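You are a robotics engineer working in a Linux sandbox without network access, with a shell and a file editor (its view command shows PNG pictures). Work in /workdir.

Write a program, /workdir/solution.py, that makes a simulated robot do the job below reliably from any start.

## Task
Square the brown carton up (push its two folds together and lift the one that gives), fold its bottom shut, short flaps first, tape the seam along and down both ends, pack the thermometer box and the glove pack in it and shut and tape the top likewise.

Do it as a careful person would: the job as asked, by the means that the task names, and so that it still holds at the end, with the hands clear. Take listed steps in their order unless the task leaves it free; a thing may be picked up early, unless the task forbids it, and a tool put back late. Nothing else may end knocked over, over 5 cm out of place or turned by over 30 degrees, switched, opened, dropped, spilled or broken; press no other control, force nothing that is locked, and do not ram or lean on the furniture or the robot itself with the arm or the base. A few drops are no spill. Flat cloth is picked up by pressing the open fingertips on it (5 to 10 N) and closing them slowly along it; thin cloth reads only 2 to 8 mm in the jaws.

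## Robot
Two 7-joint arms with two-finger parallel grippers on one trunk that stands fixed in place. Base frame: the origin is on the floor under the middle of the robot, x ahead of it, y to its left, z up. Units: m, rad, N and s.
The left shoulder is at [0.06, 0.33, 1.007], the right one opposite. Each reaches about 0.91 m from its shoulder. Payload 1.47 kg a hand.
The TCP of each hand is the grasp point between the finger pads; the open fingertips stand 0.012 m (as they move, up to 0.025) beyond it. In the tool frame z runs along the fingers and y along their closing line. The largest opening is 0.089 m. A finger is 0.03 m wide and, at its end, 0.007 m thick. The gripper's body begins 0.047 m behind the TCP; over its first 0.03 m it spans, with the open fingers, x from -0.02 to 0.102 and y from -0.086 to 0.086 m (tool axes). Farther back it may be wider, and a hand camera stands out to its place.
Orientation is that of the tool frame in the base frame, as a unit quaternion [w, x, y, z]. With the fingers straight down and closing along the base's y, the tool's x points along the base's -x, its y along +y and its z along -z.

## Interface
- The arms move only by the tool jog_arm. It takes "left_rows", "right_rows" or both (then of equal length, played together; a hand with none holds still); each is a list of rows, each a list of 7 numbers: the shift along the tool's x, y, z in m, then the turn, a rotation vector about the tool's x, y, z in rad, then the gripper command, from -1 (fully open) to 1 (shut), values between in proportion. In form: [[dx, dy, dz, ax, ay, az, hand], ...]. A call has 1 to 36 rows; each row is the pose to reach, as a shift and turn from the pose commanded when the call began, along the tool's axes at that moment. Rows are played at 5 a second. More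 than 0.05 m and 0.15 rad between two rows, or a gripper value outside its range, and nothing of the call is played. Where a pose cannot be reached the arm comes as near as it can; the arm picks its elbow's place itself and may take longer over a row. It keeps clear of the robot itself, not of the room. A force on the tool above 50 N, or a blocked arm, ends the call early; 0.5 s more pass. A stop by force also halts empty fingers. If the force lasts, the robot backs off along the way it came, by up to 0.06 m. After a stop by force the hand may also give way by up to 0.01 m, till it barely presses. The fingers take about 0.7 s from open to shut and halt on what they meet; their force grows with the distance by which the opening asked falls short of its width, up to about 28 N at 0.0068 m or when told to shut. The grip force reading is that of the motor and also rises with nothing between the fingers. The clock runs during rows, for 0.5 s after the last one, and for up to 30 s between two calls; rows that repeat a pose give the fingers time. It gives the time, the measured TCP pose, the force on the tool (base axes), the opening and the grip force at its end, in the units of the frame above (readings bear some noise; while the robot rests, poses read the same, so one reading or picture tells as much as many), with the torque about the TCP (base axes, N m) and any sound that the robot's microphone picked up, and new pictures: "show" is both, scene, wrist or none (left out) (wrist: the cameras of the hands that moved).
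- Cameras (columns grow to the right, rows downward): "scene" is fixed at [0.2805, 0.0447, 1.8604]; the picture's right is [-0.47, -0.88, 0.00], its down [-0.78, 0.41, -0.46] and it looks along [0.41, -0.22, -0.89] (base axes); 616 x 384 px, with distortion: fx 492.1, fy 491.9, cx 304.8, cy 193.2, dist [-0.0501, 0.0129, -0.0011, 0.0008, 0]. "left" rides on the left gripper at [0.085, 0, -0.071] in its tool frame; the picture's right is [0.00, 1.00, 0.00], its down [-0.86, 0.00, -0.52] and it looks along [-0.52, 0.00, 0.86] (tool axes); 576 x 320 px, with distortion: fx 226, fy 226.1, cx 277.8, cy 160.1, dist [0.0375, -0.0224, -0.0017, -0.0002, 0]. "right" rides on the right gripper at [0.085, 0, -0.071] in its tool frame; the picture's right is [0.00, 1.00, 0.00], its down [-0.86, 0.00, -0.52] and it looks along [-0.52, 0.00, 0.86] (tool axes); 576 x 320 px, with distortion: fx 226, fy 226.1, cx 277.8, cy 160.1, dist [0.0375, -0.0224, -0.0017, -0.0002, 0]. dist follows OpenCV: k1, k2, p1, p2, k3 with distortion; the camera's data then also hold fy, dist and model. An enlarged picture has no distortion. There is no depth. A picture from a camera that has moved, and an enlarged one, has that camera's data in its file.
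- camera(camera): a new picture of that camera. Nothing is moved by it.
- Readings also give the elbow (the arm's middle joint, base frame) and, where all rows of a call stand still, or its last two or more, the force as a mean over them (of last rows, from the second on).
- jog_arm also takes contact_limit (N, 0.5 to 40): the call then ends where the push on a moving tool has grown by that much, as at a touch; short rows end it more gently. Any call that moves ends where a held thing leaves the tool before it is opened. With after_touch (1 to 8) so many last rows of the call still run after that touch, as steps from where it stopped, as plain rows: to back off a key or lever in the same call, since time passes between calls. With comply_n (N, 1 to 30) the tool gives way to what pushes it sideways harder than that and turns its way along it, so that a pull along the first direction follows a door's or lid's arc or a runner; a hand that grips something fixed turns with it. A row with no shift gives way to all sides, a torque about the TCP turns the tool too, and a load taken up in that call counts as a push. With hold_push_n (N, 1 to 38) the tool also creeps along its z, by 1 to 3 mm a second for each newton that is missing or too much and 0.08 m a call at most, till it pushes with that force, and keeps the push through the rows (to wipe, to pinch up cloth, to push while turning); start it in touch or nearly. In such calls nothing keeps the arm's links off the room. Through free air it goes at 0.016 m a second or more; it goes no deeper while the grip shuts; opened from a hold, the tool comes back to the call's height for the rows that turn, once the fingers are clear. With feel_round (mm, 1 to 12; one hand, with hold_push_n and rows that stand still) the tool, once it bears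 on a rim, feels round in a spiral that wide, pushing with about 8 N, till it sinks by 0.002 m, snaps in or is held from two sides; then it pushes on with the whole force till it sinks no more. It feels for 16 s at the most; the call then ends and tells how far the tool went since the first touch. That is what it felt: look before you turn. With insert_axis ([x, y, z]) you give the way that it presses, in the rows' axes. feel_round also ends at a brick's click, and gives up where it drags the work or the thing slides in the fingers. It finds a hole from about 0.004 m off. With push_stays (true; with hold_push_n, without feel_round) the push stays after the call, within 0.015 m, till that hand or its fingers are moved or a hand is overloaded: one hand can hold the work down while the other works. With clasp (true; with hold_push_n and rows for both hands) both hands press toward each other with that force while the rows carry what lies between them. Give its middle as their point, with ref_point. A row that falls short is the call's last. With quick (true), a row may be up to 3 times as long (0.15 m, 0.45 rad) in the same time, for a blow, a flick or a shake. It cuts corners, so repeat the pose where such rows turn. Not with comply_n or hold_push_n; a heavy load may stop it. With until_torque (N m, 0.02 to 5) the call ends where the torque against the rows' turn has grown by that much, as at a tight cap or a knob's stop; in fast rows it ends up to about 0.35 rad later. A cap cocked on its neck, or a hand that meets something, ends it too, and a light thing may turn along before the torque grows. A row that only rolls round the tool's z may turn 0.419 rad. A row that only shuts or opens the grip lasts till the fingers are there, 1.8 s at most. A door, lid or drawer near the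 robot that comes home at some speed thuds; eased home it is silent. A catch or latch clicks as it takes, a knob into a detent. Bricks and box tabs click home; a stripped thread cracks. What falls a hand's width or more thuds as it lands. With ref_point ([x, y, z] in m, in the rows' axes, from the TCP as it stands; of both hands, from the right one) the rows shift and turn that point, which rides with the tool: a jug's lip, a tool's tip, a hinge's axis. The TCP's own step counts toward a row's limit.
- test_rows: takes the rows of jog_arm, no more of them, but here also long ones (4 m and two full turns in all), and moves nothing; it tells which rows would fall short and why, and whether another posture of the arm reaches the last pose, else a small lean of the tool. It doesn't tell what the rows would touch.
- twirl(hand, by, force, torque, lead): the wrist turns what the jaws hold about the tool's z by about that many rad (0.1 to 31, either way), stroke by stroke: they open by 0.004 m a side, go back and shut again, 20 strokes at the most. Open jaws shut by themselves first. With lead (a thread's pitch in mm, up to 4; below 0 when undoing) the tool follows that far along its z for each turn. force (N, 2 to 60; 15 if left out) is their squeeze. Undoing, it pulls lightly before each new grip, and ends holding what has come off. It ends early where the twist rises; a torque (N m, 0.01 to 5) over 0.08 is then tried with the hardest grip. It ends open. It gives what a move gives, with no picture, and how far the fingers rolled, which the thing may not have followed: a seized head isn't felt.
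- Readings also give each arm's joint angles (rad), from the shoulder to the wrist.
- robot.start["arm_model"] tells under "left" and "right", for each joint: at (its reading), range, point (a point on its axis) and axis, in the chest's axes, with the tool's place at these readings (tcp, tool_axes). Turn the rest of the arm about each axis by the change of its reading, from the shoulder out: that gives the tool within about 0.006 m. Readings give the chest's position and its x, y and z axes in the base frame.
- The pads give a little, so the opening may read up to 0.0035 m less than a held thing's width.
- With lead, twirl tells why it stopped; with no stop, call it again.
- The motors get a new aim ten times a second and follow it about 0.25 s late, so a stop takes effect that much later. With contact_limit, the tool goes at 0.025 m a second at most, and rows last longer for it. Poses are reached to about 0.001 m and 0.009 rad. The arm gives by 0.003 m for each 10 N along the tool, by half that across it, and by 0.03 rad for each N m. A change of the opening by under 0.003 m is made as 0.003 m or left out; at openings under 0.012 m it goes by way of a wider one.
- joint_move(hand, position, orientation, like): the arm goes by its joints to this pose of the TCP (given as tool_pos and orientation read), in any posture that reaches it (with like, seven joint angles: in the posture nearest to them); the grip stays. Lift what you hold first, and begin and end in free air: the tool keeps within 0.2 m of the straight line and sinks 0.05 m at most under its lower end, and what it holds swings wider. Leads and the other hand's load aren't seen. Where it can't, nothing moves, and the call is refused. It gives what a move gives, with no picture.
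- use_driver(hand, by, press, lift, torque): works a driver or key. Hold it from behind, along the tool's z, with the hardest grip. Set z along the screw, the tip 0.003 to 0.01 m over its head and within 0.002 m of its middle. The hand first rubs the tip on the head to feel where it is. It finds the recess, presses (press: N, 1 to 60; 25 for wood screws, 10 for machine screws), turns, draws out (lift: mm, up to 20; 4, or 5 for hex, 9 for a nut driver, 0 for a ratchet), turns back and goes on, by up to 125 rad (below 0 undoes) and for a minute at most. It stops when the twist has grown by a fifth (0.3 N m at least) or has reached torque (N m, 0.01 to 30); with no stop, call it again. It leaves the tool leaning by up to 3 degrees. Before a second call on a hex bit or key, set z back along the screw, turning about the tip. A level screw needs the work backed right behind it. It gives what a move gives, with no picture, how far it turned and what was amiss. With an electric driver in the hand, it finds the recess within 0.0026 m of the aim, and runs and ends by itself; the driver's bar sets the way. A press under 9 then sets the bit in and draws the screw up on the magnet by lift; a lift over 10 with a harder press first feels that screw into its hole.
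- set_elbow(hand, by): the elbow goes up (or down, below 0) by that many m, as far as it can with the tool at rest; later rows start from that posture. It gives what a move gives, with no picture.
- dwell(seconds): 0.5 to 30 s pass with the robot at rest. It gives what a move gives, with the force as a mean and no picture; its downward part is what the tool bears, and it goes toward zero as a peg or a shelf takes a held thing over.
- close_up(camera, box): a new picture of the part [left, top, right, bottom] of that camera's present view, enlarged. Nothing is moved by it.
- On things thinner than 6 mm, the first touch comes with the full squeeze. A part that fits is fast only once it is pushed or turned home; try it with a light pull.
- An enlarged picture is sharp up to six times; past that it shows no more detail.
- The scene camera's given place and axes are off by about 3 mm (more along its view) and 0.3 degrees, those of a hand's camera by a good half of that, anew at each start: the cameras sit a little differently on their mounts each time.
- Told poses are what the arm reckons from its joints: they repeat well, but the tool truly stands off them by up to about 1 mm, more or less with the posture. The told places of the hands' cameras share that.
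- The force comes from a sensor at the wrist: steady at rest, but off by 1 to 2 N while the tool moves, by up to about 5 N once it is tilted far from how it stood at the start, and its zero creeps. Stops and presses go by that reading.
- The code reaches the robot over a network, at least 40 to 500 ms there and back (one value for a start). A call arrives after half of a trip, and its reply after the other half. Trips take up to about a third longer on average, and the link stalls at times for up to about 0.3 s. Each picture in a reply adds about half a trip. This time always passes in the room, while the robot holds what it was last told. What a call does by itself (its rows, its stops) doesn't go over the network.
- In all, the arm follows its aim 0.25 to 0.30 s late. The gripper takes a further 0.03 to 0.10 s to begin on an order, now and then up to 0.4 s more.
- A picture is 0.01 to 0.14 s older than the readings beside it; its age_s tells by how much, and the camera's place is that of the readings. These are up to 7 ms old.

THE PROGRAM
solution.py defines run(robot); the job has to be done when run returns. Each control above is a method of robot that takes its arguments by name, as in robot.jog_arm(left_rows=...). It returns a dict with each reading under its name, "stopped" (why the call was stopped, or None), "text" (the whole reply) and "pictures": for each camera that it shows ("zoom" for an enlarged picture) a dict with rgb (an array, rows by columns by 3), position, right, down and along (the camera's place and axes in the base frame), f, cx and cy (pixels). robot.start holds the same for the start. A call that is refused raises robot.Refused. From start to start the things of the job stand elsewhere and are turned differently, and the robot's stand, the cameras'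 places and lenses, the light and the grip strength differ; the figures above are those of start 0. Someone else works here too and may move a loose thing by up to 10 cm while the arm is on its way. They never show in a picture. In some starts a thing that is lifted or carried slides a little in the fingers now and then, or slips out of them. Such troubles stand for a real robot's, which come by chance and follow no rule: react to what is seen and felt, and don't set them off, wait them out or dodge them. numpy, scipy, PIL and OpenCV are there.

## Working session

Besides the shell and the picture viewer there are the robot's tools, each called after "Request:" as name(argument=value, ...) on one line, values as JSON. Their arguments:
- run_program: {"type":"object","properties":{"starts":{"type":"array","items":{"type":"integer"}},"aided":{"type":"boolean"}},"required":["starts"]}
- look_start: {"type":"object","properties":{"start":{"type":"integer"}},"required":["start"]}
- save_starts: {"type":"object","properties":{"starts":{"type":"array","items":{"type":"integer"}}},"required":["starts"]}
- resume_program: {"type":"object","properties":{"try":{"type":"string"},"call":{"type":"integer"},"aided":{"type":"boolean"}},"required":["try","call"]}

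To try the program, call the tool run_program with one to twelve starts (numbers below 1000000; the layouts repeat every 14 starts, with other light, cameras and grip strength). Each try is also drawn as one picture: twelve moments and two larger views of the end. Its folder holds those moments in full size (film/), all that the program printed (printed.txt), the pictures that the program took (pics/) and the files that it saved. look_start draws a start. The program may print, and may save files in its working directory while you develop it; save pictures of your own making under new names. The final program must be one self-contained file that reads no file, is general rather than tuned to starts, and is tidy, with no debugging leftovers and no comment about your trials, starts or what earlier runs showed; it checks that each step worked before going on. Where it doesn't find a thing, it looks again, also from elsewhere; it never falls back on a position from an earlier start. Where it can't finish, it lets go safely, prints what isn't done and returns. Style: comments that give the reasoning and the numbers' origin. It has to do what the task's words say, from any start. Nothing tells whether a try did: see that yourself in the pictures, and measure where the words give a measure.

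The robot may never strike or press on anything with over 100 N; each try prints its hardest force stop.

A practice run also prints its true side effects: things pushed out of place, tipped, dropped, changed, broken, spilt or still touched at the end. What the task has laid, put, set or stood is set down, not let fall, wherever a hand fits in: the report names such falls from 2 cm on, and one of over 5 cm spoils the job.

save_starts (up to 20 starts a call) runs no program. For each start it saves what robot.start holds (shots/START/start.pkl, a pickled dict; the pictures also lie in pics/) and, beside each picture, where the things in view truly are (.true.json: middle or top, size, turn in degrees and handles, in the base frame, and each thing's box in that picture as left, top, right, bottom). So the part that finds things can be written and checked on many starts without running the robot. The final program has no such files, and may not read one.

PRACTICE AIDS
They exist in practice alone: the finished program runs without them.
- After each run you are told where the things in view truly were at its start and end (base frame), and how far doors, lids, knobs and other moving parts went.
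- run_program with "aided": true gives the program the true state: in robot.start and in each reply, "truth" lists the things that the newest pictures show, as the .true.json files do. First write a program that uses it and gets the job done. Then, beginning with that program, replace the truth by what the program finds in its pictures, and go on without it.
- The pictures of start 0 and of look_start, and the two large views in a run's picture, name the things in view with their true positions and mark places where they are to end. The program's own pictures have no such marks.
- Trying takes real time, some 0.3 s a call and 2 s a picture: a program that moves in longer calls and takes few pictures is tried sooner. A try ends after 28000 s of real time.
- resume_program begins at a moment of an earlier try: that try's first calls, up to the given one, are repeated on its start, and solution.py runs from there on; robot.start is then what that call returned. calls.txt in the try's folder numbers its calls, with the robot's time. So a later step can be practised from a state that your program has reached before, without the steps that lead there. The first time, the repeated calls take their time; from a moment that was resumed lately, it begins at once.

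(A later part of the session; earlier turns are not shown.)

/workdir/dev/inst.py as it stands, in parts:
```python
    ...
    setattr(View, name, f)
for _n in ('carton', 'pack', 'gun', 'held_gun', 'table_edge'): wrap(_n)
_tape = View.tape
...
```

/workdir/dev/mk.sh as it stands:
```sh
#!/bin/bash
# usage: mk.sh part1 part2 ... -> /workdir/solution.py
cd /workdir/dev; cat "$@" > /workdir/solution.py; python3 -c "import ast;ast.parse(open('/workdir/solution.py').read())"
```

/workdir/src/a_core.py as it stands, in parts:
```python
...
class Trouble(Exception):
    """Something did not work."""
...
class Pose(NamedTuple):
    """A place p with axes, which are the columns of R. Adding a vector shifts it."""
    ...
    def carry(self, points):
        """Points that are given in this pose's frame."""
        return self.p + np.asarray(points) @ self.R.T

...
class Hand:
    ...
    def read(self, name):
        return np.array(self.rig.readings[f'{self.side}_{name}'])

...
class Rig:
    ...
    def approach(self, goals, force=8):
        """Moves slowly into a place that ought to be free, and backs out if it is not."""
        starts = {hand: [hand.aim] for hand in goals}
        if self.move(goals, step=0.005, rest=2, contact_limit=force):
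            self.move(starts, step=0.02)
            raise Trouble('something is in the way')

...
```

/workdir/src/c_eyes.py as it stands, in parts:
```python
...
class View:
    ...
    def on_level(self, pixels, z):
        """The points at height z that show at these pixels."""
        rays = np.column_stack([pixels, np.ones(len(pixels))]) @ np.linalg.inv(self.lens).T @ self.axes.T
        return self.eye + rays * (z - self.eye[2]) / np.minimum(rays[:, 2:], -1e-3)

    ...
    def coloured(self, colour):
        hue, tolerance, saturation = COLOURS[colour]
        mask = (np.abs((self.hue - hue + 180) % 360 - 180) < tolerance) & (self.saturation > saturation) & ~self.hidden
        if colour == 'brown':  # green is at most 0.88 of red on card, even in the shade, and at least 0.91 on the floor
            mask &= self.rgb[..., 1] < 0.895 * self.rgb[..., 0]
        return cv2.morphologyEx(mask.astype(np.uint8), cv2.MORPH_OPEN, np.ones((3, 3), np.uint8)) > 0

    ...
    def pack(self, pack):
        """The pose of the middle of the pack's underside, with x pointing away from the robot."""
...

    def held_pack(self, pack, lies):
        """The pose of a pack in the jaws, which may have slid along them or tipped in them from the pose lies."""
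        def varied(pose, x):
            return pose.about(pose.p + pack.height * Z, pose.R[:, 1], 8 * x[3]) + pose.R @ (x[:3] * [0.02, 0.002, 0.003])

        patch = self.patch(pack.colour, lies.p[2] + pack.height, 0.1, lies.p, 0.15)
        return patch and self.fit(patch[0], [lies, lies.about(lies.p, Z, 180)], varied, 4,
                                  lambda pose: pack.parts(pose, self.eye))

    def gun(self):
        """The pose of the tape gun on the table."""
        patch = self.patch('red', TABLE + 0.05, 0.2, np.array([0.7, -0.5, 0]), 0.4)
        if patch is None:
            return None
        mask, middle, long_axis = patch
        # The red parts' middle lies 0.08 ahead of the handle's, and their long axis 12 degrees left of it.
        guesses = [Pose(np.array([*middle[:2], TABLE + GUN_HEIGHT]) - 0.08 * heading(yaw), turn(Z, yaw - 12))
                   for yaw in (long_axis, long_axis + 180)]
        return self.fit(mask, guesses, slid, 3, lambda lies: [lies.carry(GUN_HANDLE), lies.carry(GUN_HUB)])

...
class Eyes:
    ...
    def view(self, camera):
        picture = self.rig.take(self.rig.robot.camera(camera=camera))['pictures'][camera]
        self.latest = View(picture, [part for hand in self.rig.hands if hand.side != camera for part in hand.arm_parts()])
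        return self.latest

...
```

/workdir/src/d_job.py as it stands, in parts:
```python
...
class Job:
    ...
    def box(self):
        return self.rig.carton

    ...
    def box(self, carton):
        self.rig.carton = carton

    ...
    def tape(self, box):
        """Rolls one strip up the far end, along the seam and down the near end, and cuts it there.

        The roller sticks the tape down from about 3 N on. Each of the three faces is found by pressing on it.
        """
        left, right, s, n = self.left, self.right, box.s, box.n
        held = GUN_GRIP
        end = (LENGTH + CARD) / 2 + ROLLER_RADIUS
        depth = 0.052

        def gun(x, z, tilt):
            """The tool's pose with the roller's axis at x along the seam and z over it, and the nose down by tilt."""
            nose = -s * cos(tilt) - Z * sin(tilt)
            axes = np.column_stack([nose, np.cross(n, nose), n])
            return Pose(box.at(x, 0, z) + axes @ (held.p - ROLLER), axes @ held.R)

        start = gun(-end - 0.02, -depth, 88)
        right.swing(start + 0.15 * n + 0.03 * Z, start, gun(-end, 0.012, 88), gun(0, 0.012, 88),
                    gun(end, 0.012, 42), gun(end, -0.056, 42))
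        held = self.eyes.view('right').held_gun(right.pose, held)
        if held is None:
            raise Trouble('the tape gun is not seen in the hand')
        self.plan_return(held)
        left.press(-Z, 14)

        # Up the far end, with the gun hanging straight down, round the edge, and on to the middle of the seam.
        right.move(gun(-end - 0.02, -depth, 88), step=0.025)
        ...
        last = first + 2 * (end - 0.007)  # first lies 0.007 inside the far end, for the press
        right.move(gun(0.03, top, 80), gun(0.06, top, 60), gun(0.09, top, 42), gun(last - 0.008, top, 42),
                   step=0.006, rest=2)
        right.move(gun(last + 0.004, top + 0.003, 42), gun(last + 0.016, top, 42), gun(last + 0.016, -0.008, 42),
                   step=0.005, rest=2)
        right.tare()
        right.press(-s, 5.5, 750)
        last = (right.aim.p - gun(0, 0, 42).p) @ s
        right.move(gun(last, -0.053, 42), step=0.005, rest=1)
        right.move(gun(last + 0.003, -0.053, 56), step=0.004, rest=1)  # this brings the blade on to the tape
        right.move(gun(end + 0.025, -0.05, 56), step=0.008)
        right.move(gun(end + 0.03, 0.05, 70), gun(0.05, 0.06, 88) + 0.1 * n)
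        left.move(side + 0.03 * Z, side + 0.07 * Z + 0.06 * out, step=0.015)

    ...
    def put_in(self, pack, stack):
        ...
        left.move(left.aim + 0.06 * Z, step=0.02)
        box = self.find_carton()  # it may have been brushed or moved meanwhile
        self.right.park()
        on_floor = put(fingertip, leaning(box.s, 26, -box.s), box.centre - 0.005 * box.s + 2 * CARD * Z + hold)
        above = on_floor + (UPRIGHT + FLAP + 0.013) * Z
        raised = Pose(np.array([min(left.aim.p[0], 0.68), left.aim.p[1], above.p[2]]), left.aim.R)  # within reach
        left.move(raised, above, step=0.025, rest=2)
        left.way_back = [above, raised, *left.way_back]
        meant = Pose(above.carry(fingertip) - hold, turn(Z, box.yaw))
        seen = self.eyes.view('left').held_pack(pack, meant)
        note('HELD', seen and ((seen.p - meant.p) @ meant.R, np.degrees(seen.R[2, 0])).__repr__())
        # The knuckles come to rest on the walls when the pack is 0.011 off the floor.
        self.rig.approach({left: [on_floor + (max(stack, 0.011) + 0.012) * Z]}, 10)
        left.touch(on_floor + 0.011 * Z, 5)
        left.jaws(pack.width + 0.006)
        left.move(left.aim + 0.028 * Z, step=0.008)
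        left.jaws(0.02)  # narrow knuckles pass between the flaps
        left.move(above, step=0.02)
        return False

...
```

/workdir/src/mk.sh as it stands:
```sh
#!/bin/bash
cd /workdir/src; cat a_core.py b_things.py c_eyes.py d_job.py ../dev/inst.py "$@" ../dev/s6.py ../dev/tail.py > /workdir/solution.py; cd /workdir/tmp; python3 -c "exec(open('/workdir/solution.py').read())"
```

Request:
resume_program(try="055_start99", call=352, aided=true)

```text
start 99: the program ran to its end; ended at 923 s after 16 calls; force stops 0; side effects: pc carton front top is still touched; pc gun is still touched; picture: runs/056_start99/film.png
truly, at the start (base frame, m): brown carton middle [0.667, -0.218, 0.722], turned -78.0 degrees; thermometer box middle [0.79, -0.027, 0.74], turned 3.0 degrees; brown carton inside top [0.623, -0.227, 0.793], turned -78.0 degrees; glove pack middle [0.735, 0.07, 0.739], turned -7.0 degrees; brown carton back bottom flap middle [0.61, -0.372, 0.731], turned to 0.0 degrees (shut 90.0, open 0.0); brown carton front bottom flap middle [0.582, -0.235, 0.722], turned to 0.0 degrees (shut 90.0, open 0.0); brown carton left bottom flap middle [0.579, -0.2, 0.728], turned to 0.0 degrees (shut 90.0, open 0.0); brown carton back wall middle [0.695, -0.355, 0.731], turned to 178.0 degrees (shut 90.0, open 0.0); brown carton left wall middle [0.66, -0.183, 0.728], turned to 2.0 degrees (shut 90.0, open 0.0); brown carton back top flap middle [0.78, -0.337, 0.731], turned to 0.0 degrees (shut 90.0, open 0.0); brown carton front top flap middle [0.751, -0.2, 0.722], turned to 0.0 degrees (shut 90.0, open 0.0); brown carton left top flap middle [0.74, -0.167, 0.728], turned to 0.0 degrees (shut 90.0, open 0.0); pleated filter middle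 [0.65, 0.335, 0.731], turned 180.0 degrees; red tape gun middle [0.788, -0.552, 0.749], turned 31.0 degrees; filter cover middle [0.745, 0.335, 0.732], turned 180.0 degrees
truly, at the end (base frame, m): brown carton middle [0.633, -0.117, 0.772], turned -23.0 degrees; thermometer box middle [0.611, -0.186, 0.747], turned -22.0 degrees; glove pack middle [0.611, -0.187, 0.786], turned -22.0 degrees; brown carton front top flap middle [0.62, -0.15, 0.823], turned to 90.0 degrees (shut 90.0, open 0.0); brown carton left top flap middle [0.542, -0.156, 0.819], turned to 89.7 degrees (shut 90.0, open 0.0); red tape gun middle [0.434, -0.115, 0.896], turned -23.0 degrees; brown carton back top flap middle [0.595, -0.218, 0.823], turned to 89.7 degrees (shut 90.0, open 0.0); brown carton left wall middle [0.508, -0.143, 0.772], turned to 88.7 degrees (shut 90.0, open 0.0); brown carton right top flap middle [0.673, -0.212, 0.819], turned to 89.7 degrees (shut 90.0, open 0.0); brown carton back wall middle [0.581, -0.251, 0.772], turned to 91.3 degrees (shut 90.0, open 0.0); brown carton right wall middle [0.706, -0.225, 0.772], turned to 88.7 degrees (shut 90.0, open 0.0); pleated filter middle [0.65, 0.25, 0.731], turned 180.0 degrees; filter cover middle [0.745, 0.243, 0.732], turned 180.0 degrees
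truly, parts that move: brown carton back bottom flap turns from 90 (shut) to 0 (open) degrees: 0 at the start, 0 to 90 on the way, 90 at the end; brown carton front bottom flap turns from 90 (shut) to 0 (open) degrees: 0 at the start, 0 to 90.1 on the way, 90 at the end; brown carton left bottom flap turns from 90 (shut) to 0 (open) degrees: 0 at the start, 0 to 89.8 on the way, 89.7 at the end; brown carton back wall turns from 90 (shut) to 0 (open) degrees: 178 at the start, 91.2 to 178 on the way, 91.3 at the end; brown carton left wall turns from 90 (shut) to 0 (open) degrees: 2 at the start, 2 to 88.8 on the way, 88.7 at the end; brown carton back top flap turns from 90 (shut) to 0 (open) degrees: 0 at the start, -23.5 to 90.2 on the way, 89.7 at the end; brown carton front top flap turns from 90 (shut) to 0 (open) degrees: 0 at the start, -21.9 to 90.3 on the way, 90 at the end; brown carton left top flap turns from 90 (shut) to 0 (open) degrees: 0 at the start, -0.8 to 92.6 on the way, 89.7 at the end
0 -0.012 [ 8.1 -1.7] 
1 -0.016 [ 7.  -2.6] 
2 -0.02 [ 8.2 -1.4] 
3 -0.024 [ 7.5 -1.9] rip
4 -0.028 [ 6.5 -2.7] rip
5 -0.031 [ 7.4 -1.8] rip
6 -0.036 [ 7.7 -1.6] rip
7 -0.04 [ 7.3 -2. ] rip
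8 -0.044 [ 7.9 -1.8] rip
9 -0.048 [ 7.8 -1.6] rip
10 -0.052 [ 7.7 -1.8] rip
11 -0.056 [ 7.3 -1.8] snap, rip
12 -0.06 [ 7.9 -1.6] snap, rip
13 -0.064 [ 7.9 -1.8] snap, rip
STEPS
```

```bash
cd /workdir; python3 - <<'E'
p='/workdir/src/c_eyes.py'; s=open(p).read()
old=s[s.index("    def held_pack("):s.index("    def gun(self):")]
s=s.replace(old,'''    def held_pack(self, pack, middle, along):
        """By how much a pack in the jaws lies farther along than it should, if the middle of its top is at middle.

        Its far end shows this, up to 0.016; beyond that it leaves the picture. Gives None if no pack is seen.
        """
        points = self.on_level(np.argwhere(self.coloured(pack.colour))[:, ::-1], middle[2]) - middle
        reach = points[np.abs(points @ np.cross(Z, along)) < pack.width / 2] @ along
        return np.percentile(reach, 99.7) - pack.length / 2 if len(reach) > 500 else None

''')
open(p,'w').write(s)
p='/workdir/src/d_job.py'; s=open(p).read()
old=s[s.index("        meant = Pose(above.carry"):s.index("        # The knuckles come to rest")]
s=s.replace(old,'''        # Either end of the pack has 0.02 of room and the hand has less, so they share what it lies off the middle.
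        off = self.eyes.view('left').held_pack(pack, above.carry(fingertip) + 0.01 * Z, -box.s)
        if off is None or not -0.025 < off < 0.013:
            raise Trouble(f'the {pack.name} is not held by its middle')
        above, on_floor = above + off / 2 * box.s, on_floor + off / 2 * box.s
''')
s=s.replace("self.rig.approach({left: [on_floor + (max","self.rig.approach({left: [above, on_floor + (max")
s=s.replace("        depth = 0.052\n","        leg = 0.049  # half the wall's height; lower down on the upright carton, the blade would cut too soon\n")
s=s.replace("-depth, 88","-leg, 88").replace("gun(end, -0.056, 42)","gun(end, -leg, 42)").replace("gun(last, -0.053, 42)","gun(last, -leg, 42)").replace("gun(last + 0.003, -0.053, 56)","gun(last + 0.003, -leg, 56)").replace("gun(end + 0.025, -0.05, 56)","gun(end + 0.025, -leg, 56)")
open(p,'w').write(s)
p='/workdir/dev/inst.py'; s=open(p).read()
s=s.replace("'held_gun', 'table_edge')","'held_gun', 'table_edge', 'held_pack')")
open(p,'w').write(s)
E
cd src; ./mk.sh; grep -n 'leg' d_job.py | cut -c1-140
```

```text
327:        leg = 0.049  # half the wall's height; lower down on the upright carton, the blade would cut too soon
335:        start = gun(-end - 0.02, -leg, 88)
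337:                    gun(end, 0.012, 42), gun(end, -leg, 42))
345:        right.move(gun(-end - 0.02, -leg, 88), step=0.025)
346:        right.move(gun(-end - 0.008, -leg, 88), step=0.005, rest=2)
378:        right.move(gun(last, -leg, 42), step=0.005, rest=1)
379:        right.move(gun(last + 0.003, -leg, 56), step=0.004, rest=1)  # this brings the blade on to the tape
380:        right.move(gun(end + 0.025, -leg, 56), step=0.008)
```

Request:
run_program(starts=[111,112,113,114,115,116,117,118,119,120,121,122], aided=true)

```text
start 111: the program ran to its end; ended at 1083 s after 407 calls; force stops 0; side effects: none; picture: runs/057_start111/film.png
truly, at the start (base frame, m): brown carton middle [0.661, -0.192, 0.722], turned -71.0 degrees; thermometer box middle [0.783, -0.018, 0.74], turned -6.0 degrees; brown carton inside top [0.619, -0.206, 0.793], turned -71.0 degrees; glove pack middle [0.728, 0.118, 0.739], turned -26.0 degrees; brown carton back bottom flap middle [0.625, -0.352, 0.731], turned to 0.0 degrees (shut 90.0, open 0.0); brown carton front bottom flap middle [0.579, -0.22, 0.722], turned to 0.0 degrees (shut 90.0, open 0.0); brown carton left bottom flap middle [0.572, -0.186, 0.728], turned to 0.0 degrees (shut 90.0, open 0.0); brown carton back wall middle [0.707, -0.324, 0.731], turned to 178.0 degrees (shut 90.0, open 0.0); brown carton left wall middle [0.649, -0.158, 0.728], turned to 2.0 degrees (shut 90.0, open 0.0); brown carton back top flap middle [0.789, -0.295, 0.731], turned to 0.0 degrees (shut 90.0, open 0.0); brown carton front top flap middle [0.743, -0.163, 0.722], turned to 0.0 degrees (shut 90.0, open 0.0); brown carton left top flap middle [0.727, -0.131, 0.728], turned to 0.0 degrees (shut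 90.0, open 0.0); red tape gun middle [0.768, -0.546, 0.749], turned 19.0 degrees
truly, at the end (base frame, m): brown carton middle [0.648, -0.107, 0.772], turned -20.0 degrees; brown carton back top flap middle [0.616, -0.21, 0.823], turned to 90.1 degrees (shut 90.0, open 0.0); brown carton left top flap middle [0.56, -0.149, 0.819], turned to 89.9 degrees (shut 90.0, open 0.0); brown carton back wall middle [0.604, -0.244, 0.772], turned to 92.6 degrees (shut 90.0, open 0.0); brown carton left wall middle [0.526, -0.139, 0.772], turned to 87.4 degrees (shut 90.0, open 0.0)
truly, parts that move: brown carton back bottom flap turns from 90 (shut) to 0 (open) degrees: 0 at the start, -2.5 to 90.3 on the way, 90 at the end; brown carton front bottom flap turns from 90 (shut) to 0 (open) degrees: 0 at the start, 0 to 90.3 on the way, 90 at the end; brown carton left bottom flap turns from 90 (shut) to 0 (open) degrees: 0 at the start, -0.2 to 94.1 on the way, 89.7 at the end; brown carton back wall turns from 90 (shut) to 0 (open) degrees: 178 at the start, 74.9 to 178 on the way, 92.6 at the end; brown carton left wall turns from 90 (shut) to 0 (open) degrees: 2 at the start, 2 to 105.1 on the way, 87.4 at the end; brown carton back top flap turns from 90 (shut) to 0 (open) degrees: 0 at the start, -50.7 to 90.3 on the way, 90.1 at the end; brown carton front top flap turns from 90 (shut) to 0 (open) degrees: 0 at the start, -49.9 to 90.3 on the way, 90.3 at the end; brown carton left top flap turns from 90 (shut) to 0 (open) degrees: 0 at the start, -1.2 to 92.6 on the way, 89.9 at the end
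While trying to shut and tape its top: the tape gun has slipped out of the right hand 326 f:1454 shut:1012 tape:1138
STEPS 91 191s 215 253 280 407tss 407

start 112: the program ran to its end; ended at 1042 s after 390 calls; force stops 0; side effects: none; picture: runs/057_start112/film.png
truly, at the start (base frame, m): thermometer box middle [0.76, 0.0, 0.74], turned -21.0 degrees; brown carton inside top [0.632, -0.214, 0.793], turned -106.0 degrees; glove pack middle [0.741, 0.105, 0.739], turned 0.0 degrees; brown carton back bottom flap middle [0.554, -0.338, 0.731], turned to 0.0 degrees (shut 90.0, open 0.0); brown carton back wall middle [0.637, -0.361, 0.731], turned to 178.0 degrees (shut 90.0, open 0.0); brown carton front bottom flap middle [0.592, -0.203, 0.722], turned to 0.0 degrees (shut 90.0, open 0.0); brown carton back top flap middle [0.72, -0.384, 0.731], turned to 0.0 degrees (shut 90.0, open 0.0); brown carton left bottom flap middle [0.605, -0.17, 0.728], turned to 0.0 degrees (shut 90.0, open 0.0); brown carton left wall middle [0.684, -0.192, 0.728], turned to 2.0 degrees (shut 90.0, open 0.0); brown carton front top flap middle [0.758, -0.25, 0.722], turned to 0.0 degrees (shut 90.0, open 0.0); pleated filter middle [0.65, 0.335, 0.731], turned 180.0 degrees; brown carton left top flap middle [0.764, -0.215, 0.728], turned to 0.0 degrees (shut 90.0, open 0.0)
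truly, at the end (base frame, m): brown carton middle [0.629, -0.104, 0.772], turned -22.0 degrees; brown carton back top flap middle [0.595, -0.207, 0.823], turned to 90.1 degrees (shut 90.0, open 0.0); brown carton back wall middle [0.582, -0.24, 0.772], turned to 92.6 degrees (shut 90.0, open 0.0); brown carton left top flap middle [0.54, -0.145, 0.819], turned to 89.9 degrees (shut 90.0, open 0.0); brown carton left wall middle [0.506, -0.133, 0.772], turned to 87.4 degrees (shut 90.0, open 0.0)
truly, parts that move: brown carton back bottom flap turns from 90 (shut) to 0 (open) degrees: 0 at the start, -2.5 to 90.3 on the way, 90 at the end; brown carton back wall turns from 90 (shut) to 0 (open) degrees: 178 at the start, 75.1 to 178 on the way, 92.6 at the end; brown carton front bottom flap turns from 90 (shut) to 0 (open) degrees: 0 at the start, -2.2 to 90.3 on the way, 90 at the end; brown carton back top flap turns from 90 (shut) to 0 (open) degrees: 0 at the start, -51.7 to 90.3 on the way, 90.1 at the end; brown carton left bottom flap turns from 90 (shut) to 0 (open) degrees: 0 at the start, 0 to 94 on the way, 89.7 at the end; brown carton left wall turns from 90 (shut) to 0 (open) degrees: 2 at the start, 2 to 104.9 on the way, 87.4 at the end; brown carton front top flap turns from 90 (shut) to 0 (open) degrees: 0 at the start, -49.9 to 90.3 on the way, 90.3 at the end; brown carton left top flap turns from 90 (shut) to 0 (open) degrees: 0 at the start, 0 to 93.5 on the way, 89.9 at the end
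STEPS 108 205s 230 266 293 390ss 390

start 113: the program ran to its end; ended at 1031 s after 373 calls; force stops 0; side effects: none; picture: runs/057_start113/film.png
truly, at the start (base frame, m): brown carton middle [0.667, -0.218, 0.722], turned -78.0 degrees; thermometer box middle [0.79, -0.027, 0.74], turned 3.0 degrees; brown carton inside top [0.623, -0.227, 0.793], turned -78.0 degrees; glove pack middle [0.735, 0.07, 0.739], turned -7.0 degrees; brown carton back bottom flap middle [0.61, -0.372, 0.731], turned to 0.0 degrees (shut 90.0, open 0.0); brown carton front bottom flap middle [0.582, -0.235, 0.722], turned to 0.0 degrees (shut 90.0, open 0.0); brown carton back wall middle [0.695, -0.355, 0.731], turned to 178.0 degrees (shut 90.0, open 0.0); brown carton left bottom flap middle [0.579, -0.2, 0.728], turned to 0.0 degrees (shut 90.0, open 0.0); brown carton left wall middle [0.66, -0.183, 0.728], turned to 2.0 degrees (shut 90.0, open 0.0); brown carton back top flap middle [0.78, -0.337, 0.731], turned to 0.0 degrees (shut 90.0, open 0.0); pleated filter middle [0.65, 0.335, 0.731], turned 180.0 degrees; brown carton front top flap middle [0.751, -0.2, 0.722], turned to 0.0 degrees (shut 90.0, open 0.0); brown carton left top flap middle [0.74, -0.167, 0.728], turned to 0.0 degrees (shut 90.0, open 0.0); red tape gun middle [0.788, -0.552, 0.749], turned 31.0 degrees
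truly, at the end (base frame, m): brown carton middle [0.636, -0.117, 0.772], turned -23.0 degrees; brown carton back top flap middle [0.597, -0.218, 0.823], turned to 90.1 degrees (shut 90.0, open 0.0); brown carton left top flap middle [0.544, -0.156, 0.819], turned to 89.9 degrees (shut 90.0, open 0.0); brown carton back wall middle [0.584, -0.251, 0.772], turned to 91.6 degrees (shut 90.0, open 0.0); brown carton left wall middle [0.511, -0.143, 0.772], turned to 88.4 degrees (shut 90.0, open 0.0)
truly, parts that move: brown carton back bottom flap turns from 90 (shut) to 0 (open) degrees: 0 at the start, -2.2 to 90.3 on the way, 90 at the end; brown carton front bottom flap turns from 90 (shut) to 0 (open) degrees: 0 at the start, -0.2 to 90.3 on the way, 90 at the end; brown carton back wall turns from 90 (shut) to 0 (open) degrees: 178 at the start, 74.9 to 178 on the way, 91.6 at the end; brown carton left bottom flap turns from 90 (shut) to 0 (open) degrees: 0 at the start, 0 to 94.3 on the way, 89.7 at the end; brown carton left wall turns from 90 (shut) to 0 (open) degrees: 2 at the start, 2 to 105.1 on the way, 88.4 at the end; brown carton back top flap turns from 90 (shut) to 0 (open) degrees: 0 at the start, -51.5 to 90.3 on the way, 90.1 at the end; brown carton front top flap turns from 90 (shut) to 0 (open) degrees: 0 at the start, -49.5 to 90.3 on the way, 90.2 at the end; brown carton left top flap turns from 90 (shut) to 0 (open) degrees: 0 at the start, 0 to 93.9 on the way, 89.9 at the end
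STEPS 89 188s 213 249 276 373ss 373

start 114: the program ran to its end; ended at 1072 s after 425 calls; force stops 0; side effects: none; picture: runs/057_start114/film.png
truly, at the start (base frame, m): brown carton middle [0.616, -0.152, 0.722], turned -92.0 degrees; thermometer box middle [0.753, 0.037, 0.74], turned -5.0 degrees; brown carton inside top [0.571, -0.15, 0.793], turned -92.0 degrees; glove pack middle [0.705, 0.138, 0.739], turned -2.0 degrees; pleated filter middle [0.65, 0.25, 0.731], turned 180.0 degrees; filter cover middle [0.745, 0.243, 0.732], turned 180.0 degrees; pleated filter middle [0.65, 0.335, 0.731], turned 180.0 degrees; filter cover middle [0.745, 0.335, 0.732], turned 180.0 degrees; outlet cover middle [0.835, 0.33, 0.731], turned 180.0 degrees; brown carton front bottom flap middle [0.53, -0.149, 0.722], turned to 0.0 degrees (shut 90.0, open 0.0); brown carton left bottom flap middle [0.535, -0.114, 0.728], turned to 0.0 degrees (shut 90.0, open 0.0); brown carton back bottom flap middle [0.525, -0.289, 0.731], turned to 0.0 degrees (shut 90.0, open 0.0); brown carton left wall middle [0.617, -0.117, 0.728], turned to 2.0 degrees (shut 90.0, open 0.0); brown carton back wall middle [0.612, -0.291, 0.731], turned to 178.0 degrees (shut 90.0, open 0.0); brown carton left top flap middle [0.699, -0.119, 0.728], turned to 0.0 degrees (shut 90.0, open 0.0); brown carton front top flap middle [0.702, -0.154, 0.722], turned to 0.0 degrees (shut 90.0, open 0.0)
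truly, at the end (base frame, m): brown carton middle [0.625, -0.119, 0.772], turned -23.0 degrees; brown carton back top flap middle [0.588, -0.22, 0.823], turned to 90.2 degrees (shut 90.0, open 0.0); brown carton left top flap middle [0.534, -0.157, 0.819], turned to 89.9 degrees (shut 90.0, open 0.0); brown carton back wall middle [0.574, -0.253, 0.772], turned to 92.7 degrees (shut 90.0, open 0.0); brown carton left wall middle [0.501, -0.144, 0.772], turned to 87.3 degrees (shut 90.0, open 0.0); brown carton front top flap middle [0.611, -0.152, 0.823], turned to 90.3 degrees (shut 90.0, open 0.0); brown carton right top flap middle [0.664, -0.215, 0.819], turned to 89.9 degrees (shut 90.0, open 0.0)
truly, parts that move: brown carton front bottom flap turns from 90 (shut) to 0 (open) degrees: 0 at the start, -2 to 90.3 on the way, 90 at the end; brown carton left bottom flap turns from 90 (shut) to 0 (open) degrees: 0 at the start, 0 to 95 on the way, 89.7 at the end; brown carton back bottom flap turns from 90 (shut) to 0 (open) degrees: 0 at the start, -1.6 to 90.3 on the way, 90 at the end; brown carton left wall turns from 90 (shut) to 0 (open) degrees: 2 at the start, 2 to 105.5 on the way, 87.3 at the end; brown carton back wall turns from 90 (shut) to 0 (open) degrees: 178 at the start, 74.5 to 178 on the way, 92.7 at the end; brown carton left top flap turns from 90 (shut) to 0 (open) degrees: 0 at the start, 0 to 93.5 on the way, 89.9 at the end; brown carton front top flap turns from 90 (shut) to 0 (open) degrees: 0 at the start, -49 to 90.3 on the way, 90.3 at the end; brown carton back top flap turns from 90 (shut) to 0 (open) degrees: 0 at the start, -52.3 to 90.3 on the way, 90.2 at the end
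While trying to shut and tape its bottom: the tape gun has slipped out of the right hand 154 f:1454 shut:1011 fetch_gun:1115
STEPS 109 239s 263 299 326 425ss 425

start 115: the program ran to its end; ended at 1098 s after 415 calls; force stops 0; side effects: none; picture: runs/057_start115/film.png
truly, at the start (base frame, m): thermometer box middle [0.724, -0.011, 0.74], turned 2.0 degrees; brown carton inside top [0.661, -0.183, 0.793], turned -117.0 degrees; glove pack middle [0.624, 0.112, 0.739], turned 0.0 degrees; brown carton back bottom flap middle [0.561, -0.289, 0.731], turned to 0.0 degrees (shut 90.0, open 0.0); brown carton right bottom flap middle [0.548, -0.322, 0.724], turned to -0.0 degrees (shut 90.0, open 0.0); pleated filter middle [0.65, 0.25, 0.731], turned 180.0 degrees; brown carton back wall middle [0.638, -0.328, 0.731], turned to 178.0 degrees (shut 90.0, open 0.0); brown carton front bottom flap middle [0.624, -0.164, 0.722], turned to 0.0 degrees (shut 90.0, open 0.0); pleated filter middle [0.65, 0.335, 0.731], turned 180.0 degrees; brown carton left bottom flap middle [0.643, -0.134, 0.728], turned to 0.0 degrees (shut 90.0, open 0.0); filter cover middle [0.745, 0.243, 0.732], turned 180.0 degrees; brown carton back top flap middle [0.715, -0.367, 0.731], turned to 0.0 degrees (shut 90.0, open 0.0); brown carton left wall middle [0.717, -0.172, 0.728], turned to 2.0 degrees (shut 90.0, open 0.0); filter cover middle [0.745, 0.335, 0.732], turned 180.0 degrees
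truly, at the end (base frame, m): brown carton middle [0.625, -0.115, 0.772], turned -23.0 degrees; brown carton back top flap middle [0.589, -0.217, 0.823], turned to 90.1 degrees (shut 90.0, open 0.0); brown carton left top flap middle [0.535, -0.154, 0.819], turned to 89.9 degrees (shut 90.0, open 0.0); brown carton back wall middle [0.575, -0.25, 0.772], turned to 92.7 degrees (shut 90.0, open 0.0); brown carton left wall middle [0.502, -0.142, 0.772], turned to 87.3 degrees (shut 90.0, open 0.0)
truly, parts that move: brown carton back bottom flap turns from 90 (shut) to 0 (open) degrees: 0 at the start, -3.3 to 90.3 on the way, 90 at the end; brown carton right bottom flap turns from 90 (shut) to 0 (open) degrees: -0 at the start, -0 to 94.5 on the way, 89.7 at the end; brown carton back wall turns from 90 (shut) to 0 (open) degrees: 178 at the start, 75.3 to 178 on the way, 92.7 at the end; brown carton front bottom flap turns from 90 (shut) to 0 (open) degrees: 0 at the start, -0.5 to 90.3 on the way, 90 at the end; brown carton left bottom flap turns from 90 (shut) to 0 (open) degrees: 0 at the start, 0 to 93.9 on the way, 89.7 at the end; brown carton back top flap turns from 90 (shut) to 0 (open) degrees: 0 at the start, -51.7 to 90.3 on the way, 90.1 at the end; brown carton left wall turns from 90 (shut) to 0 (open) degrees: 2 at the start, 2 to 104.7 on the way, 87.3 at the end; brown carton front top flap turns from 90 (shut) to 0 (open) degrees: 0 at the start, -49 to 90.3 on the way, 90.3 at the end
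While trying to square the carton up: something is in the way 58 f:1454 square_up:872 set_square:989
While trying to square the carton up: something is in the way 71 f:1454 square_up:872 set_square:989
While trying to square the carton up: something is in the way 84 f:1454 square_up:872 set_square:989
STEPS 128 226s 251 287 314 413ss 413

start 116: the program ran to its end; ended at 956 s after 386 calls; force stops 0; side effects: none; picture: runs/057_start116/film.png
truly, at the start (base frame, m): brown carton middle [0.687, -0.147, 0.722], turned -87.0 degrees; thermometer box middle [0.649, 0.009, 0.74], turned 4.0 degrees; brown carton inside top [0.642, -0.149, 0.793], turned -87.0 degrees; glove pack middle [0.721, 0.098, 0.739], turned 6.0 degrees; brown carton back bottom flap middle [0.607, -0.291, 0.731], turned to 0.0 degrees (shut 90.0, open 0.0); brown carton back wall middle [0.694, -0.286, 0.731], turned to 178.0 degrees (shut 90.0, open 0.0); brown carton front bottom flap middle [0.601, -0.151, 0.722], turned to 0.0 degrees (shut 90.0, open 0.0); brown carton left bottom flap middle [0.603, -0.116, 0.728], turned to 0.0 degrees (shut 90.0, open 0.0); brown carton back top flap middle [0.78, -0.282, 0.731], turned to 0.0 degrees (shut 90.0, open 0.0); pleated filter middle [0.65, 0.25, 0.731], turned 180.0 degrees; brown carton left wall middle [0.685, -0.112, 0.728], turned to 2.0 degrees (shut 90.0, open 0.0); pleated filter middle [0.65, 0.335, 0.731], turned 180.0 degrees; red tape gun middle [0.781, -0.517, 0.749], turned 11.0 degrees; brown carton front top flap middle [0.773, -0.143, 0.722], turned to 0.0 degrees (shut 90.0, open 0.0); brown carton left top flap middle [0.768, -0.108, 0.728], turned to 0.0 degrees (shut 90.0, open 0.0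); filter cover middle [0.745, 0.243, 0.732], turned 180.0 degrees
truly, at the end (base frame, m): brown carton middle [0.624, -0.111, 0.772], turned -22.0 degrees; brown carton back top flap middle [0.589, -0.214, 0.823], turned to 90.1 degrees (shut 90.0, open 0.0); brown carton left top flap middle [0.534, -0.151, 0.819], turned to 89.9 degrees (shut 90.0, open 0.0); brown carton back wall middle [0.576, -0.247, 0.772], turned to 92.7 degrees (shut 90.0, open 0.0); brown carton left wall middle [0.501, -0.139, 0.772], turned to 87.3 degrees (shut 90.0, open 0.0)
truly, parts that move: brown carton back bottom flap turns from 90 (shut) to 0 (open) degrees: 0 at the start, -2.7 to 90.3 on the way, 90 at the end; brown carton back wall turns from 90 (shut) to 0 (open) degrees: 178 at the start, 74.6 to 178 on the way, 92.7 at the end; brown carton front bottom flap turns from 90 (shut) to 0 (open) degrees: 0 at the start, -0.4 to 90.3 on the way, 90 at the end; brown carton left bottom flap turns from 90 (shut) to 0 (open) degrees: 0 at the start, 0 to 93.7 on the way, 89.7 at the end; brown carton back top flap turns from 90 (shut) to 0 (open) degrees: 0 at the start, -50.5 to 90.3 on the way, 90.1 at the end; brown carton left wall turns from 90 (shut) to 0 (open) degrees: 2 at the start, 2 to 105.4 on the way, 87.3 at the end; brown carton front top flap turns from 90 (shut) to 0 (open) degrees: 0 at the start, -49.9 to 90.3 on the way, 90.3 at the end; brown carton left top flap turns from 90 (shut) to 0 (open) degrees: 0 at the start, 0 to 92.8 on the way, 89.9 at the end
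STEPS 89 187s 212 261 288 386ss 386

start 117: the program ran to its end; ended at 1156 s after 464 calls; force stops 0; side effects: none; picture: runs/057_start117/film.png
truly, at the start (base frame, m): brown carton middle [0.641, -0.154, 0.722], turned -77.0 degrees; thermometer box middle [0.73, 0.013, 0.74], turned -6.0 degrees; brown carton inside top [0.598, -0.164, 0.793], turned -77.0 degrees; glove pack middle [0.664, 0.148, 0.739], turned -27.0 degrees; brown carton back bottom flap middle [0.589, -0.309, 0.731], turned to 0.0 degrees (shut 90.0, open 0.0); brown carton front bottom flap middle [0.557, -0.173, 0.722], turned to 0.0 degrees (shut 90.0, open 0.0); brown carton left bottom flap middle [0.553, -0.138, 0.728], turned to 0.0 degrees (shut 90.0, open 0.0); brown carton back wall middle [0.673, -0.29, 0.731], turned to 178.0 degrees (shut 90.0, open 0.0); brown carton left wall middle [0.633, -0.119, 0.728], turned to 2.0 degrees (shut 90.0, open 0.0); pleated filter middle [0.7, 0.25, 0.731], turned 180.0 degrees; brown carton back top flap middle [0.757, -0.271, 0.731], turned to 0.0 degrees (shut 90.0, open 0.0); brown carton front top flap middle [0.725, -0.134, 0.722], turned to 0.0 degrees (shut 90.0, open 0.0); brown carton left top flap middle [0.714, -0.101, 0.728], turned to 0.0 degrees (shut 90.0, open 0.0); pleated filter middle [0.7, 0.335, 0.731], turned 180.0 degrees; filter cover middle [0.795, 0.243, 0.732], turned 180.0 degrees
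truly, at the end (base frame, m): brown carton middle [0.656, -0.087, 0.772], turned -24.0 degrees; brown carton back top flap middle [0.617, -0.188, 0.823], turned to 90.1 degrees (shut 90.0, open 0.0); brown carton back wall middle [0.602, -0.221, 0.772], turned to 92.6 degrees (shut 90.0, open 0.0); brown carton left top flap middle [0.565, -0.123, 0.819], turned to 89.9 degrees (shut 90.0, open 0.0)
truly, parts that move: brown carton back bottom flap turns from 90 (shut) to 0 (open) degrees: 0 at the start, -3.7 to 90.3 on the way, 90 at the end; brown carton front bottom flap turns from 90 (shut) to 0 (open) degrees: 0 at the start, -0.9 to 90.3 on the way, 90 at the end; brown carton left bottom flap turns from 90 (shut) to 0 (open) degrees: 0 at the start, 0 to 94.3 on the way, 89.7 at the end; brown carton back wall turns from 90 (shut) to 0 (open) degrees: 178 at the start, 74.3 to 178 on the way, 92.6 at the end; brown carton left wall turns from 90 (shut) to 0 (open) degrees: 2 at the start, 2 to 105.7 on the way, 87.4 at the end; brown carton back top flap turns from 90 (shut) to 0 (open) degrees: 0 at the start, -52.3 to 90.3 on the way, 90.1 at the end; brown carton front top flap turns from 90 (shut) to 0 (open) degrees: 0 at the start, -49.5 to 90.3 on the way, 90.2 at the end; brown carton left top flap turns from 90 (shut) to 0 (open) degrees: 0 at the start, -1 to 92.7 on the way, 89.9 at the end
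While trying to shut and tape its top: the right hand finds nothing firm to press on 375 f:1454 shut:1012 tape:1155
STEPS 108 207s 250 287 314 464s 464

start 118: the program ran to its end; ended at 1042 s after 394 calls; force stops 0; side effects: none; picture: runs/057_start118/film.png
truly, at the start (base frame, m): brown carton middle [0.618, -0.161, 0.722], turned -89.0 degrees; thermometer box middle [0.674, 0.044, 0.74], turned -2.0 degrees; brown carton inside top [0.574, -0.162, 0.793], turned -89.0 degrees; glove pack middle [0.681, 0.152, 0.739], turned 1.0 degrees; brown carton back bottom flap middle [0.535, -0.302, 0.731], turned to 0.0 degrees (shut 90.0, open 0.0); brown carton front bottom flap middle [0.532, -0.163, 0.722], turned to 0.0 degrees (shut 90.0, open 0.0); brown carton left bottom flap middle [0.535, -0.127, 0.728], turned to 0.0 degrees (shut 90.0, open 0.0); pleated filter middle [0.65, 0.25, 0.731], turned 180.0 degrees; brown carton back wall middle [0.621, -0.301, 0.731], turned to 178.0 degrees (shut 90.0, open 0.0); brown carton left wall middle [0.617, -0.126, 0.728], turned to 2.0 degrees (shut 90.0, open 0.0); pleated filter middle [0.65, 0.335, 0.731], turned 180.0 degrees; filter cover middle [0.745, 0.243, 0.732], turned 180.0 degrees; brown carton back top flap middle [0.707, -0.299, 0.731], turned to 0.0 degrees (shut 90.0, open 0.0); brown carton left top flap middle [0.7, -0.124, 0.728], turned to 0.0 degrees (shut 90.0, open 0.0)
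truly, at the end (base frame, m): brown carton middle [0.636, -0.108, 0.772], turned -22.0 degrees; brown carton back top flap middle [0.6, -0.21, 0.823], turned to 89.9 degrees (shut 90.0, open 0.0); brown carton left top flap middle [0.546, -0.146, 0.819], turned to 89.9 degrees (shut 90.0, open 0.0); brown carton back wall middle [0.587, -0.243, 0.772], turned to 92.7 degrees (shut 90.0, open 0.0); brown carton left wall middle [0.512, -0.134, 0.772], turned to 87.3 degrees (shut 90.0, open 0.0)
truly, parts that move: brown carton back bottom flap turns from 90 (shut) to 0 (open) degrees: 0 at the start, -2.3 to 90.3 on the way, 90 at the end; brown carton front bottom flap turns from 90 (shut) to 0 (open) degrees: 0 at the start, -0.6 to 90.3 on the way, 90 at the end; brown carton left bottom flap turns from 90 (shut) to 0 (open) degrees: 0 at the start, 0 to 93.7 on the way, 89.7 at the end; brown carton back wall turns from 90 (shut) to 0 (open) degrees: 178 at the start, 73.8 to 178 on the way, 92.7 at the end; brown carton left wall turns from 90 (shut) to 0 (open) degrees: 2 at the start, 2 to 106.2 on the way, 87.3 at the end; brown carton back top flap turns from 90 (shut) to 0 (open) degrees: 0 at the start, -50.4 to 90.1 on the way, 89.9 at the end; brown carton left top flap turns from 90 (shut) to 0 (open) degrees: 0 at the start, -0.3 to 93.4 on the way, 89.9 at the end; brown carton front top flap turns from 90 (shut) to 0 (open) degrees: 0 at the start, -50.4 to 90.3 on the way, 90.3 at the end
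STEPS 108 206s 231 267 294 394ss 394

start 119: the program ran to its end; ended at 997 s after 393 calls; force stops 0; side effects: none; picture: runs/057_start119/film.png
truly, at the start (base frame, m): brown carton middle [0.67, -0.139, 0.722], turned -87.0 degrees; thermometer box middle [0.728, 0.04, 0.74], turned 4.0 degrees; brown carton inside top [0.626, -0.141, 0.793], turned -87.0 degrees; glove pack middle [0.642, 0.145, 0.739], turned -11.0 degrees; brown carton back bottom flap middle [0.59, -0.283, 0.731], turned to 0.0 degrees (shut 90.0, open 0.0); pleated filter middle [0.65, 0.25, 0.731], turned 180.0 degrees; brown carton front bottom flap middle [0.584, -0.143, 0.722], turned to 0.0 degrees (shut 90.0, open 0.0); brown carton left bottom flap middle [0.586, -0.108, 0.728], turned to 0.0 degrees (shut 90.0, open 0.0); brown carton back wall middle [0.677, -0.279, 0.731], turned to 178.0 degrees (shut 90.0, open 0.0); pleated filter middle [0.65, 0.335, 0.731], turned 180.0 degrees; brown carton left wall middle [0.669, -0.104, 0.728], turned to 2.0 degrees (shut 90.0, open 0.0); filter cover middle [0.745, 0.243, 0.732], turned 180.0 degrees; filter cover middle [0.745, 0.335, 0.732], turned 180.0 degrees; brown carton back top flap middle [0.763, -0.275, 0.731], turned to 0.0 degrees (shut 90.0, open 0.0); brown carton front top flap middle [0.757, -0.135, 0.722], turned to 0.0 degrees (shut 90.0, open 0.0); brown carton left top flap middle [0.751, -0.1, 0.728], turned to 0.0 degrees (shut 90.0, open 0.0)
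truly, at the end (base frame, m): brown carton middle [0.632, -0.115, 0.772], turned -22.0 degrees; brown carton back top flap middle [0.598, -0.218, 0.823], turned to 90.1 degrees (shut 90.0, open 0.0); brown carton left top flap middle [0.543, -0.155, 0.819], turned to 89.9 degrees (shut 90.0, open 0.0); brown carton back wall middle [0.585, -0.251, 0.772], turned to 92.7 degrees (shut 90.0, open 0.0); brown carton left wall middle [0.509, -0.144, 0.772], turned to 87.3 degrees (shut 90.0, open 0.0)
truly, parts that move: brown carton back bottom flap turns from 90 (shut) to 0 (open) degrees: 0 at the start, -2.5 to 90.3 on the way, 90 at the end; brown carton front bottom flap turns from 90 (shut) to 0 (open) degrees: 0 at the start, -0.6 to 90.3 on the way, 90 at the end; brown carton left bottom flap turns from 90 (shut) to 0 (open) degrees: 0 at the start, 0 to 94.1 on the way, 89.7 at the end; brown carton back wall turns from 90 (shut) to 0 (open) degrees: 178 at the start, 74.9 to 178 on the way, 92.7 at the end; brown carton left wall turns from 90 (shut) to 0 (open) degrees: 2 at the start, 2 to 105.1 on the way, 87.3 at the end; brown carton back top flap turns from 90 (shut) to 0 (open) degrees: 0 at the start, -52.8 to 90.3 on the way, 90.1 at the end; brown carton front top flap turns from 90 (shut) to 0 (open) degrees: 0 at the start, -48.8 to 90.3 on the way, 90.2 at the end; brown carton left top flap turns from 90 (shut) to 0 (open) degrees: 0 at the start, 0 to 93.1 on the way, 89.9 at the end
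STEPS 108 208s 233 269 296 393ss 393

start 120: the program ran to its end; ended at 1098 s after 435 calls; force stops 0; side effects: none; picture: runs/057_start120/film.png
truly, at the start (base frame, m): thermometer box middle [0.79, 0.02, 0.74], turned 9.0 degrees; brown carton inside top [0.642, -0.146, 0.793], turned -102.0 degrees; glove pack middle [0.709, 0.128, 0.739], turned -3.0 degrees; brown carton back bottom flap middle [0.572, -0.274, 0.731], turned to 0.0 degrees (shut 90.0, open 0.0); brown carton front bottom flap middle [0.601, -0.137, 0.722], turned to 0.0 degrees (shut 90.0, open 0.0); brown carton left bottom flap middle [0.612, -0.104, 0.728], turned to 0.0 degrees (shut 90.0, open 0.0); brown carton back wall middle [0.657, -0.292, 0.731], turned to 178.0 degrees (shut 90.0, open 0.0); pleated filter middle [0.65, 0.335, 0.731], turned 180.0 degrees; brown carton left wall middle [0.693, -0.121, 0.728], turned to 2.0 degrees (shut 90.0, open 0.0)
truly, at the end (base frame, m): brown carton middle [0.634, -0.126, 0.772], turned -26.0 degrees; brown carton back top flap middle [0.593, -0.226, 0.823], turned to 90.1 degrees (shut 90.0, open 0.0); brown carton back wall middle [0.578, -0.258, 0.772], turned to 92.6 degrees (shut 90.0, open 0.0); brown carton left top flap middle [0.542, -0.16, 0.819], turned to 89.9 degrees (shut 90.0, open 0.0); brown carton left wall middle [0.509, -0.146, 0.772], turned to 87.4 degrees (shut 90.0, open 0.0); brown carton front top flap middle [0.619, -0.158, 0.823], turned to 90.3 degrees (shut 90.0, open 0.0); brown carton right top flap middle [0.669, -0.224, 0.819], turned to 90.0 degrees (shut 90.0, open 0.0)
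truly, parts that move: brown carton back bottom flap turns from 90 (shut) to 0 (open) degrees: 0 at the start, -2.9 to 90.3 on the way, 90 at the end; brown carton front bottom flap turns from 90 (shut) to 0 (open) degrees: 0 at the start, -2.1 to 90.3 on the way, 90 at the end; brown carton left bottom flap turns from 90 (shut) to 0 (open) degrees: 0 at the start, 0 to 94 on the way, 89.7 at the end; brown carton back wall turns from 90 (shut) to 0 (open) degrees: 178 at the start, 75 to 178 on the way, 92.6 at the end; brown carton left wall turns from 90 (shut) to 0 (open) degrees: 2 at the start, 2 to 105 on the way, 87.4 at the end; brown carton back top flap turns from 90 (shut) to 0 (open) degrees: 0 at the start, -51.1 to 90.3 on the way, 90.1 at the end; brown carton front top flap turns from 90 (shut) to 0 (open) degrees: 0 at the start, -49.6 to 90.3 on the way, 90.3 at the end; brown carton left top flap turns from 90 (shut) to 0 (open) degrees: 0 at the start, 0 to 93.4 on the way, 89.9 at the end
While trying to pack the glove pack: something is in the way 287 f:1454 <lambda>:839 put_in:1274
STEPS 109 206s 231 267 320 435ss 435

start 121: the program ran to its end; ended at 996 s after 395 calls; force stops 0; side effects: none; picture: runs/057_start121/film.png
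truly, at the start (base frame, m): thermometer box middle [0.758, 0.02, 0.74], turned -20.0 degrees; brown carton inside top [0.618, -0.199, 0.793], turned -70.0 degrees; glove pack middle [0.666, 0.139, 0.739], turned -11.0 degrees; brown carton back bottom flap middle [0.626, -0.344, 0.731], turned to 0.0 degrees (shut 90.0, open 0.0); brown carton front bottom flap middle [0.579, -0.213, 0.722], turned to 0.0 degrees (shut 90.0, open 0.0); brown carton left bottom flap middle [0.571, -0.178, 0.728], turned to 0.0 degrees (shut 90.0, open 0.0); brown carton back wall middle [0.707, -0.315, 0.731], turned to 178.0 degrees (shut 90.0, open 0.0); brown carton left wall middle [0.648, -0.15, 0.728], turned to 2.0 degrees (shut 90.0, open 0.0)
truly, at the end (base frame, m): brown carton middle [0.663, -0.122, 0.772], turned -24.0 degrees; brown carton back top flap middle [0.625, -0.223, 0.823], turned to 90.1 degrees (shut 90.0, open 0.0); brown carton left top flap middle [0.572, -0.158, 0.819], turned to 89.9 degrees (shut 90.0, open 0.0); brown carton back wall middle [0.61, -0.256, 0.772], turned to 92.7 degrees (shut 90.0, open 0.0); brown carton left wall middle [0.539, -0.145, 0.772], turned to 87.3 degrees (shut 90.0, open 0.0)
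truly, parts that move: brown carton back bottom flap turns from 90 (shut) to 0 (open) degrees: 0 at the start, -2.2 to 90.3 on the way, 90 at the end; brown carton front bottom flap turns from 90 (shut) to 0 (open) degrees: 0 at the start, -0.2 to 90.3 on the way, 90 at the end; brown carton left bottom flap turns from 90 (shut) to 0 (open) degrees: 0 at the start, 0 to 93.7 on the way, 89.7 at the end; brown carton back wall turns from 90 (shut) to 0 (open) degrees: 178 at the start, 75.3 to 178 on the way, 92.7 at the end; brown carton left wall turns from 90 (shut) to 0 (open) degrees: 2 at the start, 2 to 104.7 on the way, 87.3 at the end; brown carton left top flap turns from 90 (shut) to 0 (open) degrees: 0 at the start, -1.3 to 92.6 on the way, 89.9 at the end; brown carton front top flap turns from 90 (shut) to 0 (open) degrees: 0 at the start, -48.4 to 90.3 on the way, 90.3 at the end; brown carton back top flap turns from 90 (shut) to 0 (open) degrees: 0 at the start, -51.9 to 90.3 on the way, 90.1 at the end
STEPS 89 189s 214 250 277 393ss 393

start 122: the program ran to its end; ended at 907 s after 377 calls; force stops 0; side effects: none; picture: runs/057_start122/film.png
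truly, at the start (base frame, m): brown carton middle [0.604, -0.16, 0.722], turned -90.0 degrees; thermometer box middle [0.718, 0.023, 0.74], turned 9.0 degrees; brown carton inside top [0.56, -0.16, 0.793], turned -90.0 degrees; glove pack middle [0.602, 0.13, 0.739], turned 18.0 degrees; brown carton back bottom flap middle [0.517, -0.3, 0.731], turned to 0.0 degrees (shut 90.0, open 0.0); brown carton back wall middle [0.604, -0.3, 0.731], turned to 178.0 degrees (shut 90.0, open 0.0); brown carton front bottom flap middle [0.518, -0.16, 0.722], turned to 0.0 degrees (shut 90.0, open 0.0); brown carton back top flap middle [0.69, -0.3, 0.731], turned to 0.0 degrees (shut 90.0, open 0.0); brown carton left bottom flap middle [0.522, -0.125, 0.728], turned to 0.0 degrees (shut 90.0, open 0.0); brown carton left wall middle [0.604, -0.125, 0.728], turned to 2.0 degrees (shut 90.0, open 0.0); brown carton front top flap middle [0.69, -0.16, 0.722], turned to 0.0 degrees (shut 90.0, open 0.0); brown carton left top flap middle [0.687, -0.125, 0.728], turned to 0.0 degrees (shut 90.0, open 0.0); pleated filter middle [0.65, 0.25, 0.731], turned 180.0 degrees; pleated filter middle [0.65, 0.335, 0.731], turned 180.0 degrees; filter cover middle [0.745, 0.243, 0.732], turned 180.0 degrees
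truly, at the end (base frame, m): brown carton middle [0.628, -0.118, 0.772], turned -22.0 degrees; brown carton back top flap middle [0.594, -0.22, 0.823], turned to 90.1 degrees (shut 90.0, open 0.0); brown carton left top flap middle [0.539, -0.158, 0.819], turned to 89.9 degrees (shut 90.0, open 0.0); brown carton back wall middle [0.581, -0.253, 0.772], turned to 92.7 degrees (shut 90.0, open 0.0); brown carton left wall middle [0.505, -0.146, 0.772], turned to 87.3 degrees (shut 90.0, open 0.0)
truly, parts that move: brown carton back bottom flap turns from 90 (shut) to 0 (open) degrees: 0 at the start, -1.6 to 90.3 on the way, 90 at the end; brown carton back wall turns from 90 (shut) to 0 (open) degrees: 178 at the start, 74.1 to 178 on the way, 92.7 at the end; brown carton front bottom flap turns from 90 (shut) to 0 (open) degrees: 0 at the start, -1.5 to 90.3 on the way, 90 at the end; brown carton back top flap turns from 90 (shut) to 0 (open) degrees: 0 at the start, -51.2 to 90.3 on the way, 90.1 at the end; brown carton left bottom flap turns from 90 (shut) to 0 (open) degrees: 0 at the start, -0.1 to 93.8 on the way, 89.7 at the end; brown carton left wall turns from 90 (shut) to 0 (open) degrees: 2 at the start, 2 to 105.9 on the way, 87.3 at the end; brown carton front top flap turns from 90 (shut) to 0 (open) degrees: 0 at the start, -48.4 to 90.3 on the way, 90.2 at the end; brown carton left top flap turns from 90 (shut) to 0 (open) degrees: 0 at the start, 0 to 93 on the way, 89.9 at the end
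STEPS 89 190s 215 251 278 377ss 377
```

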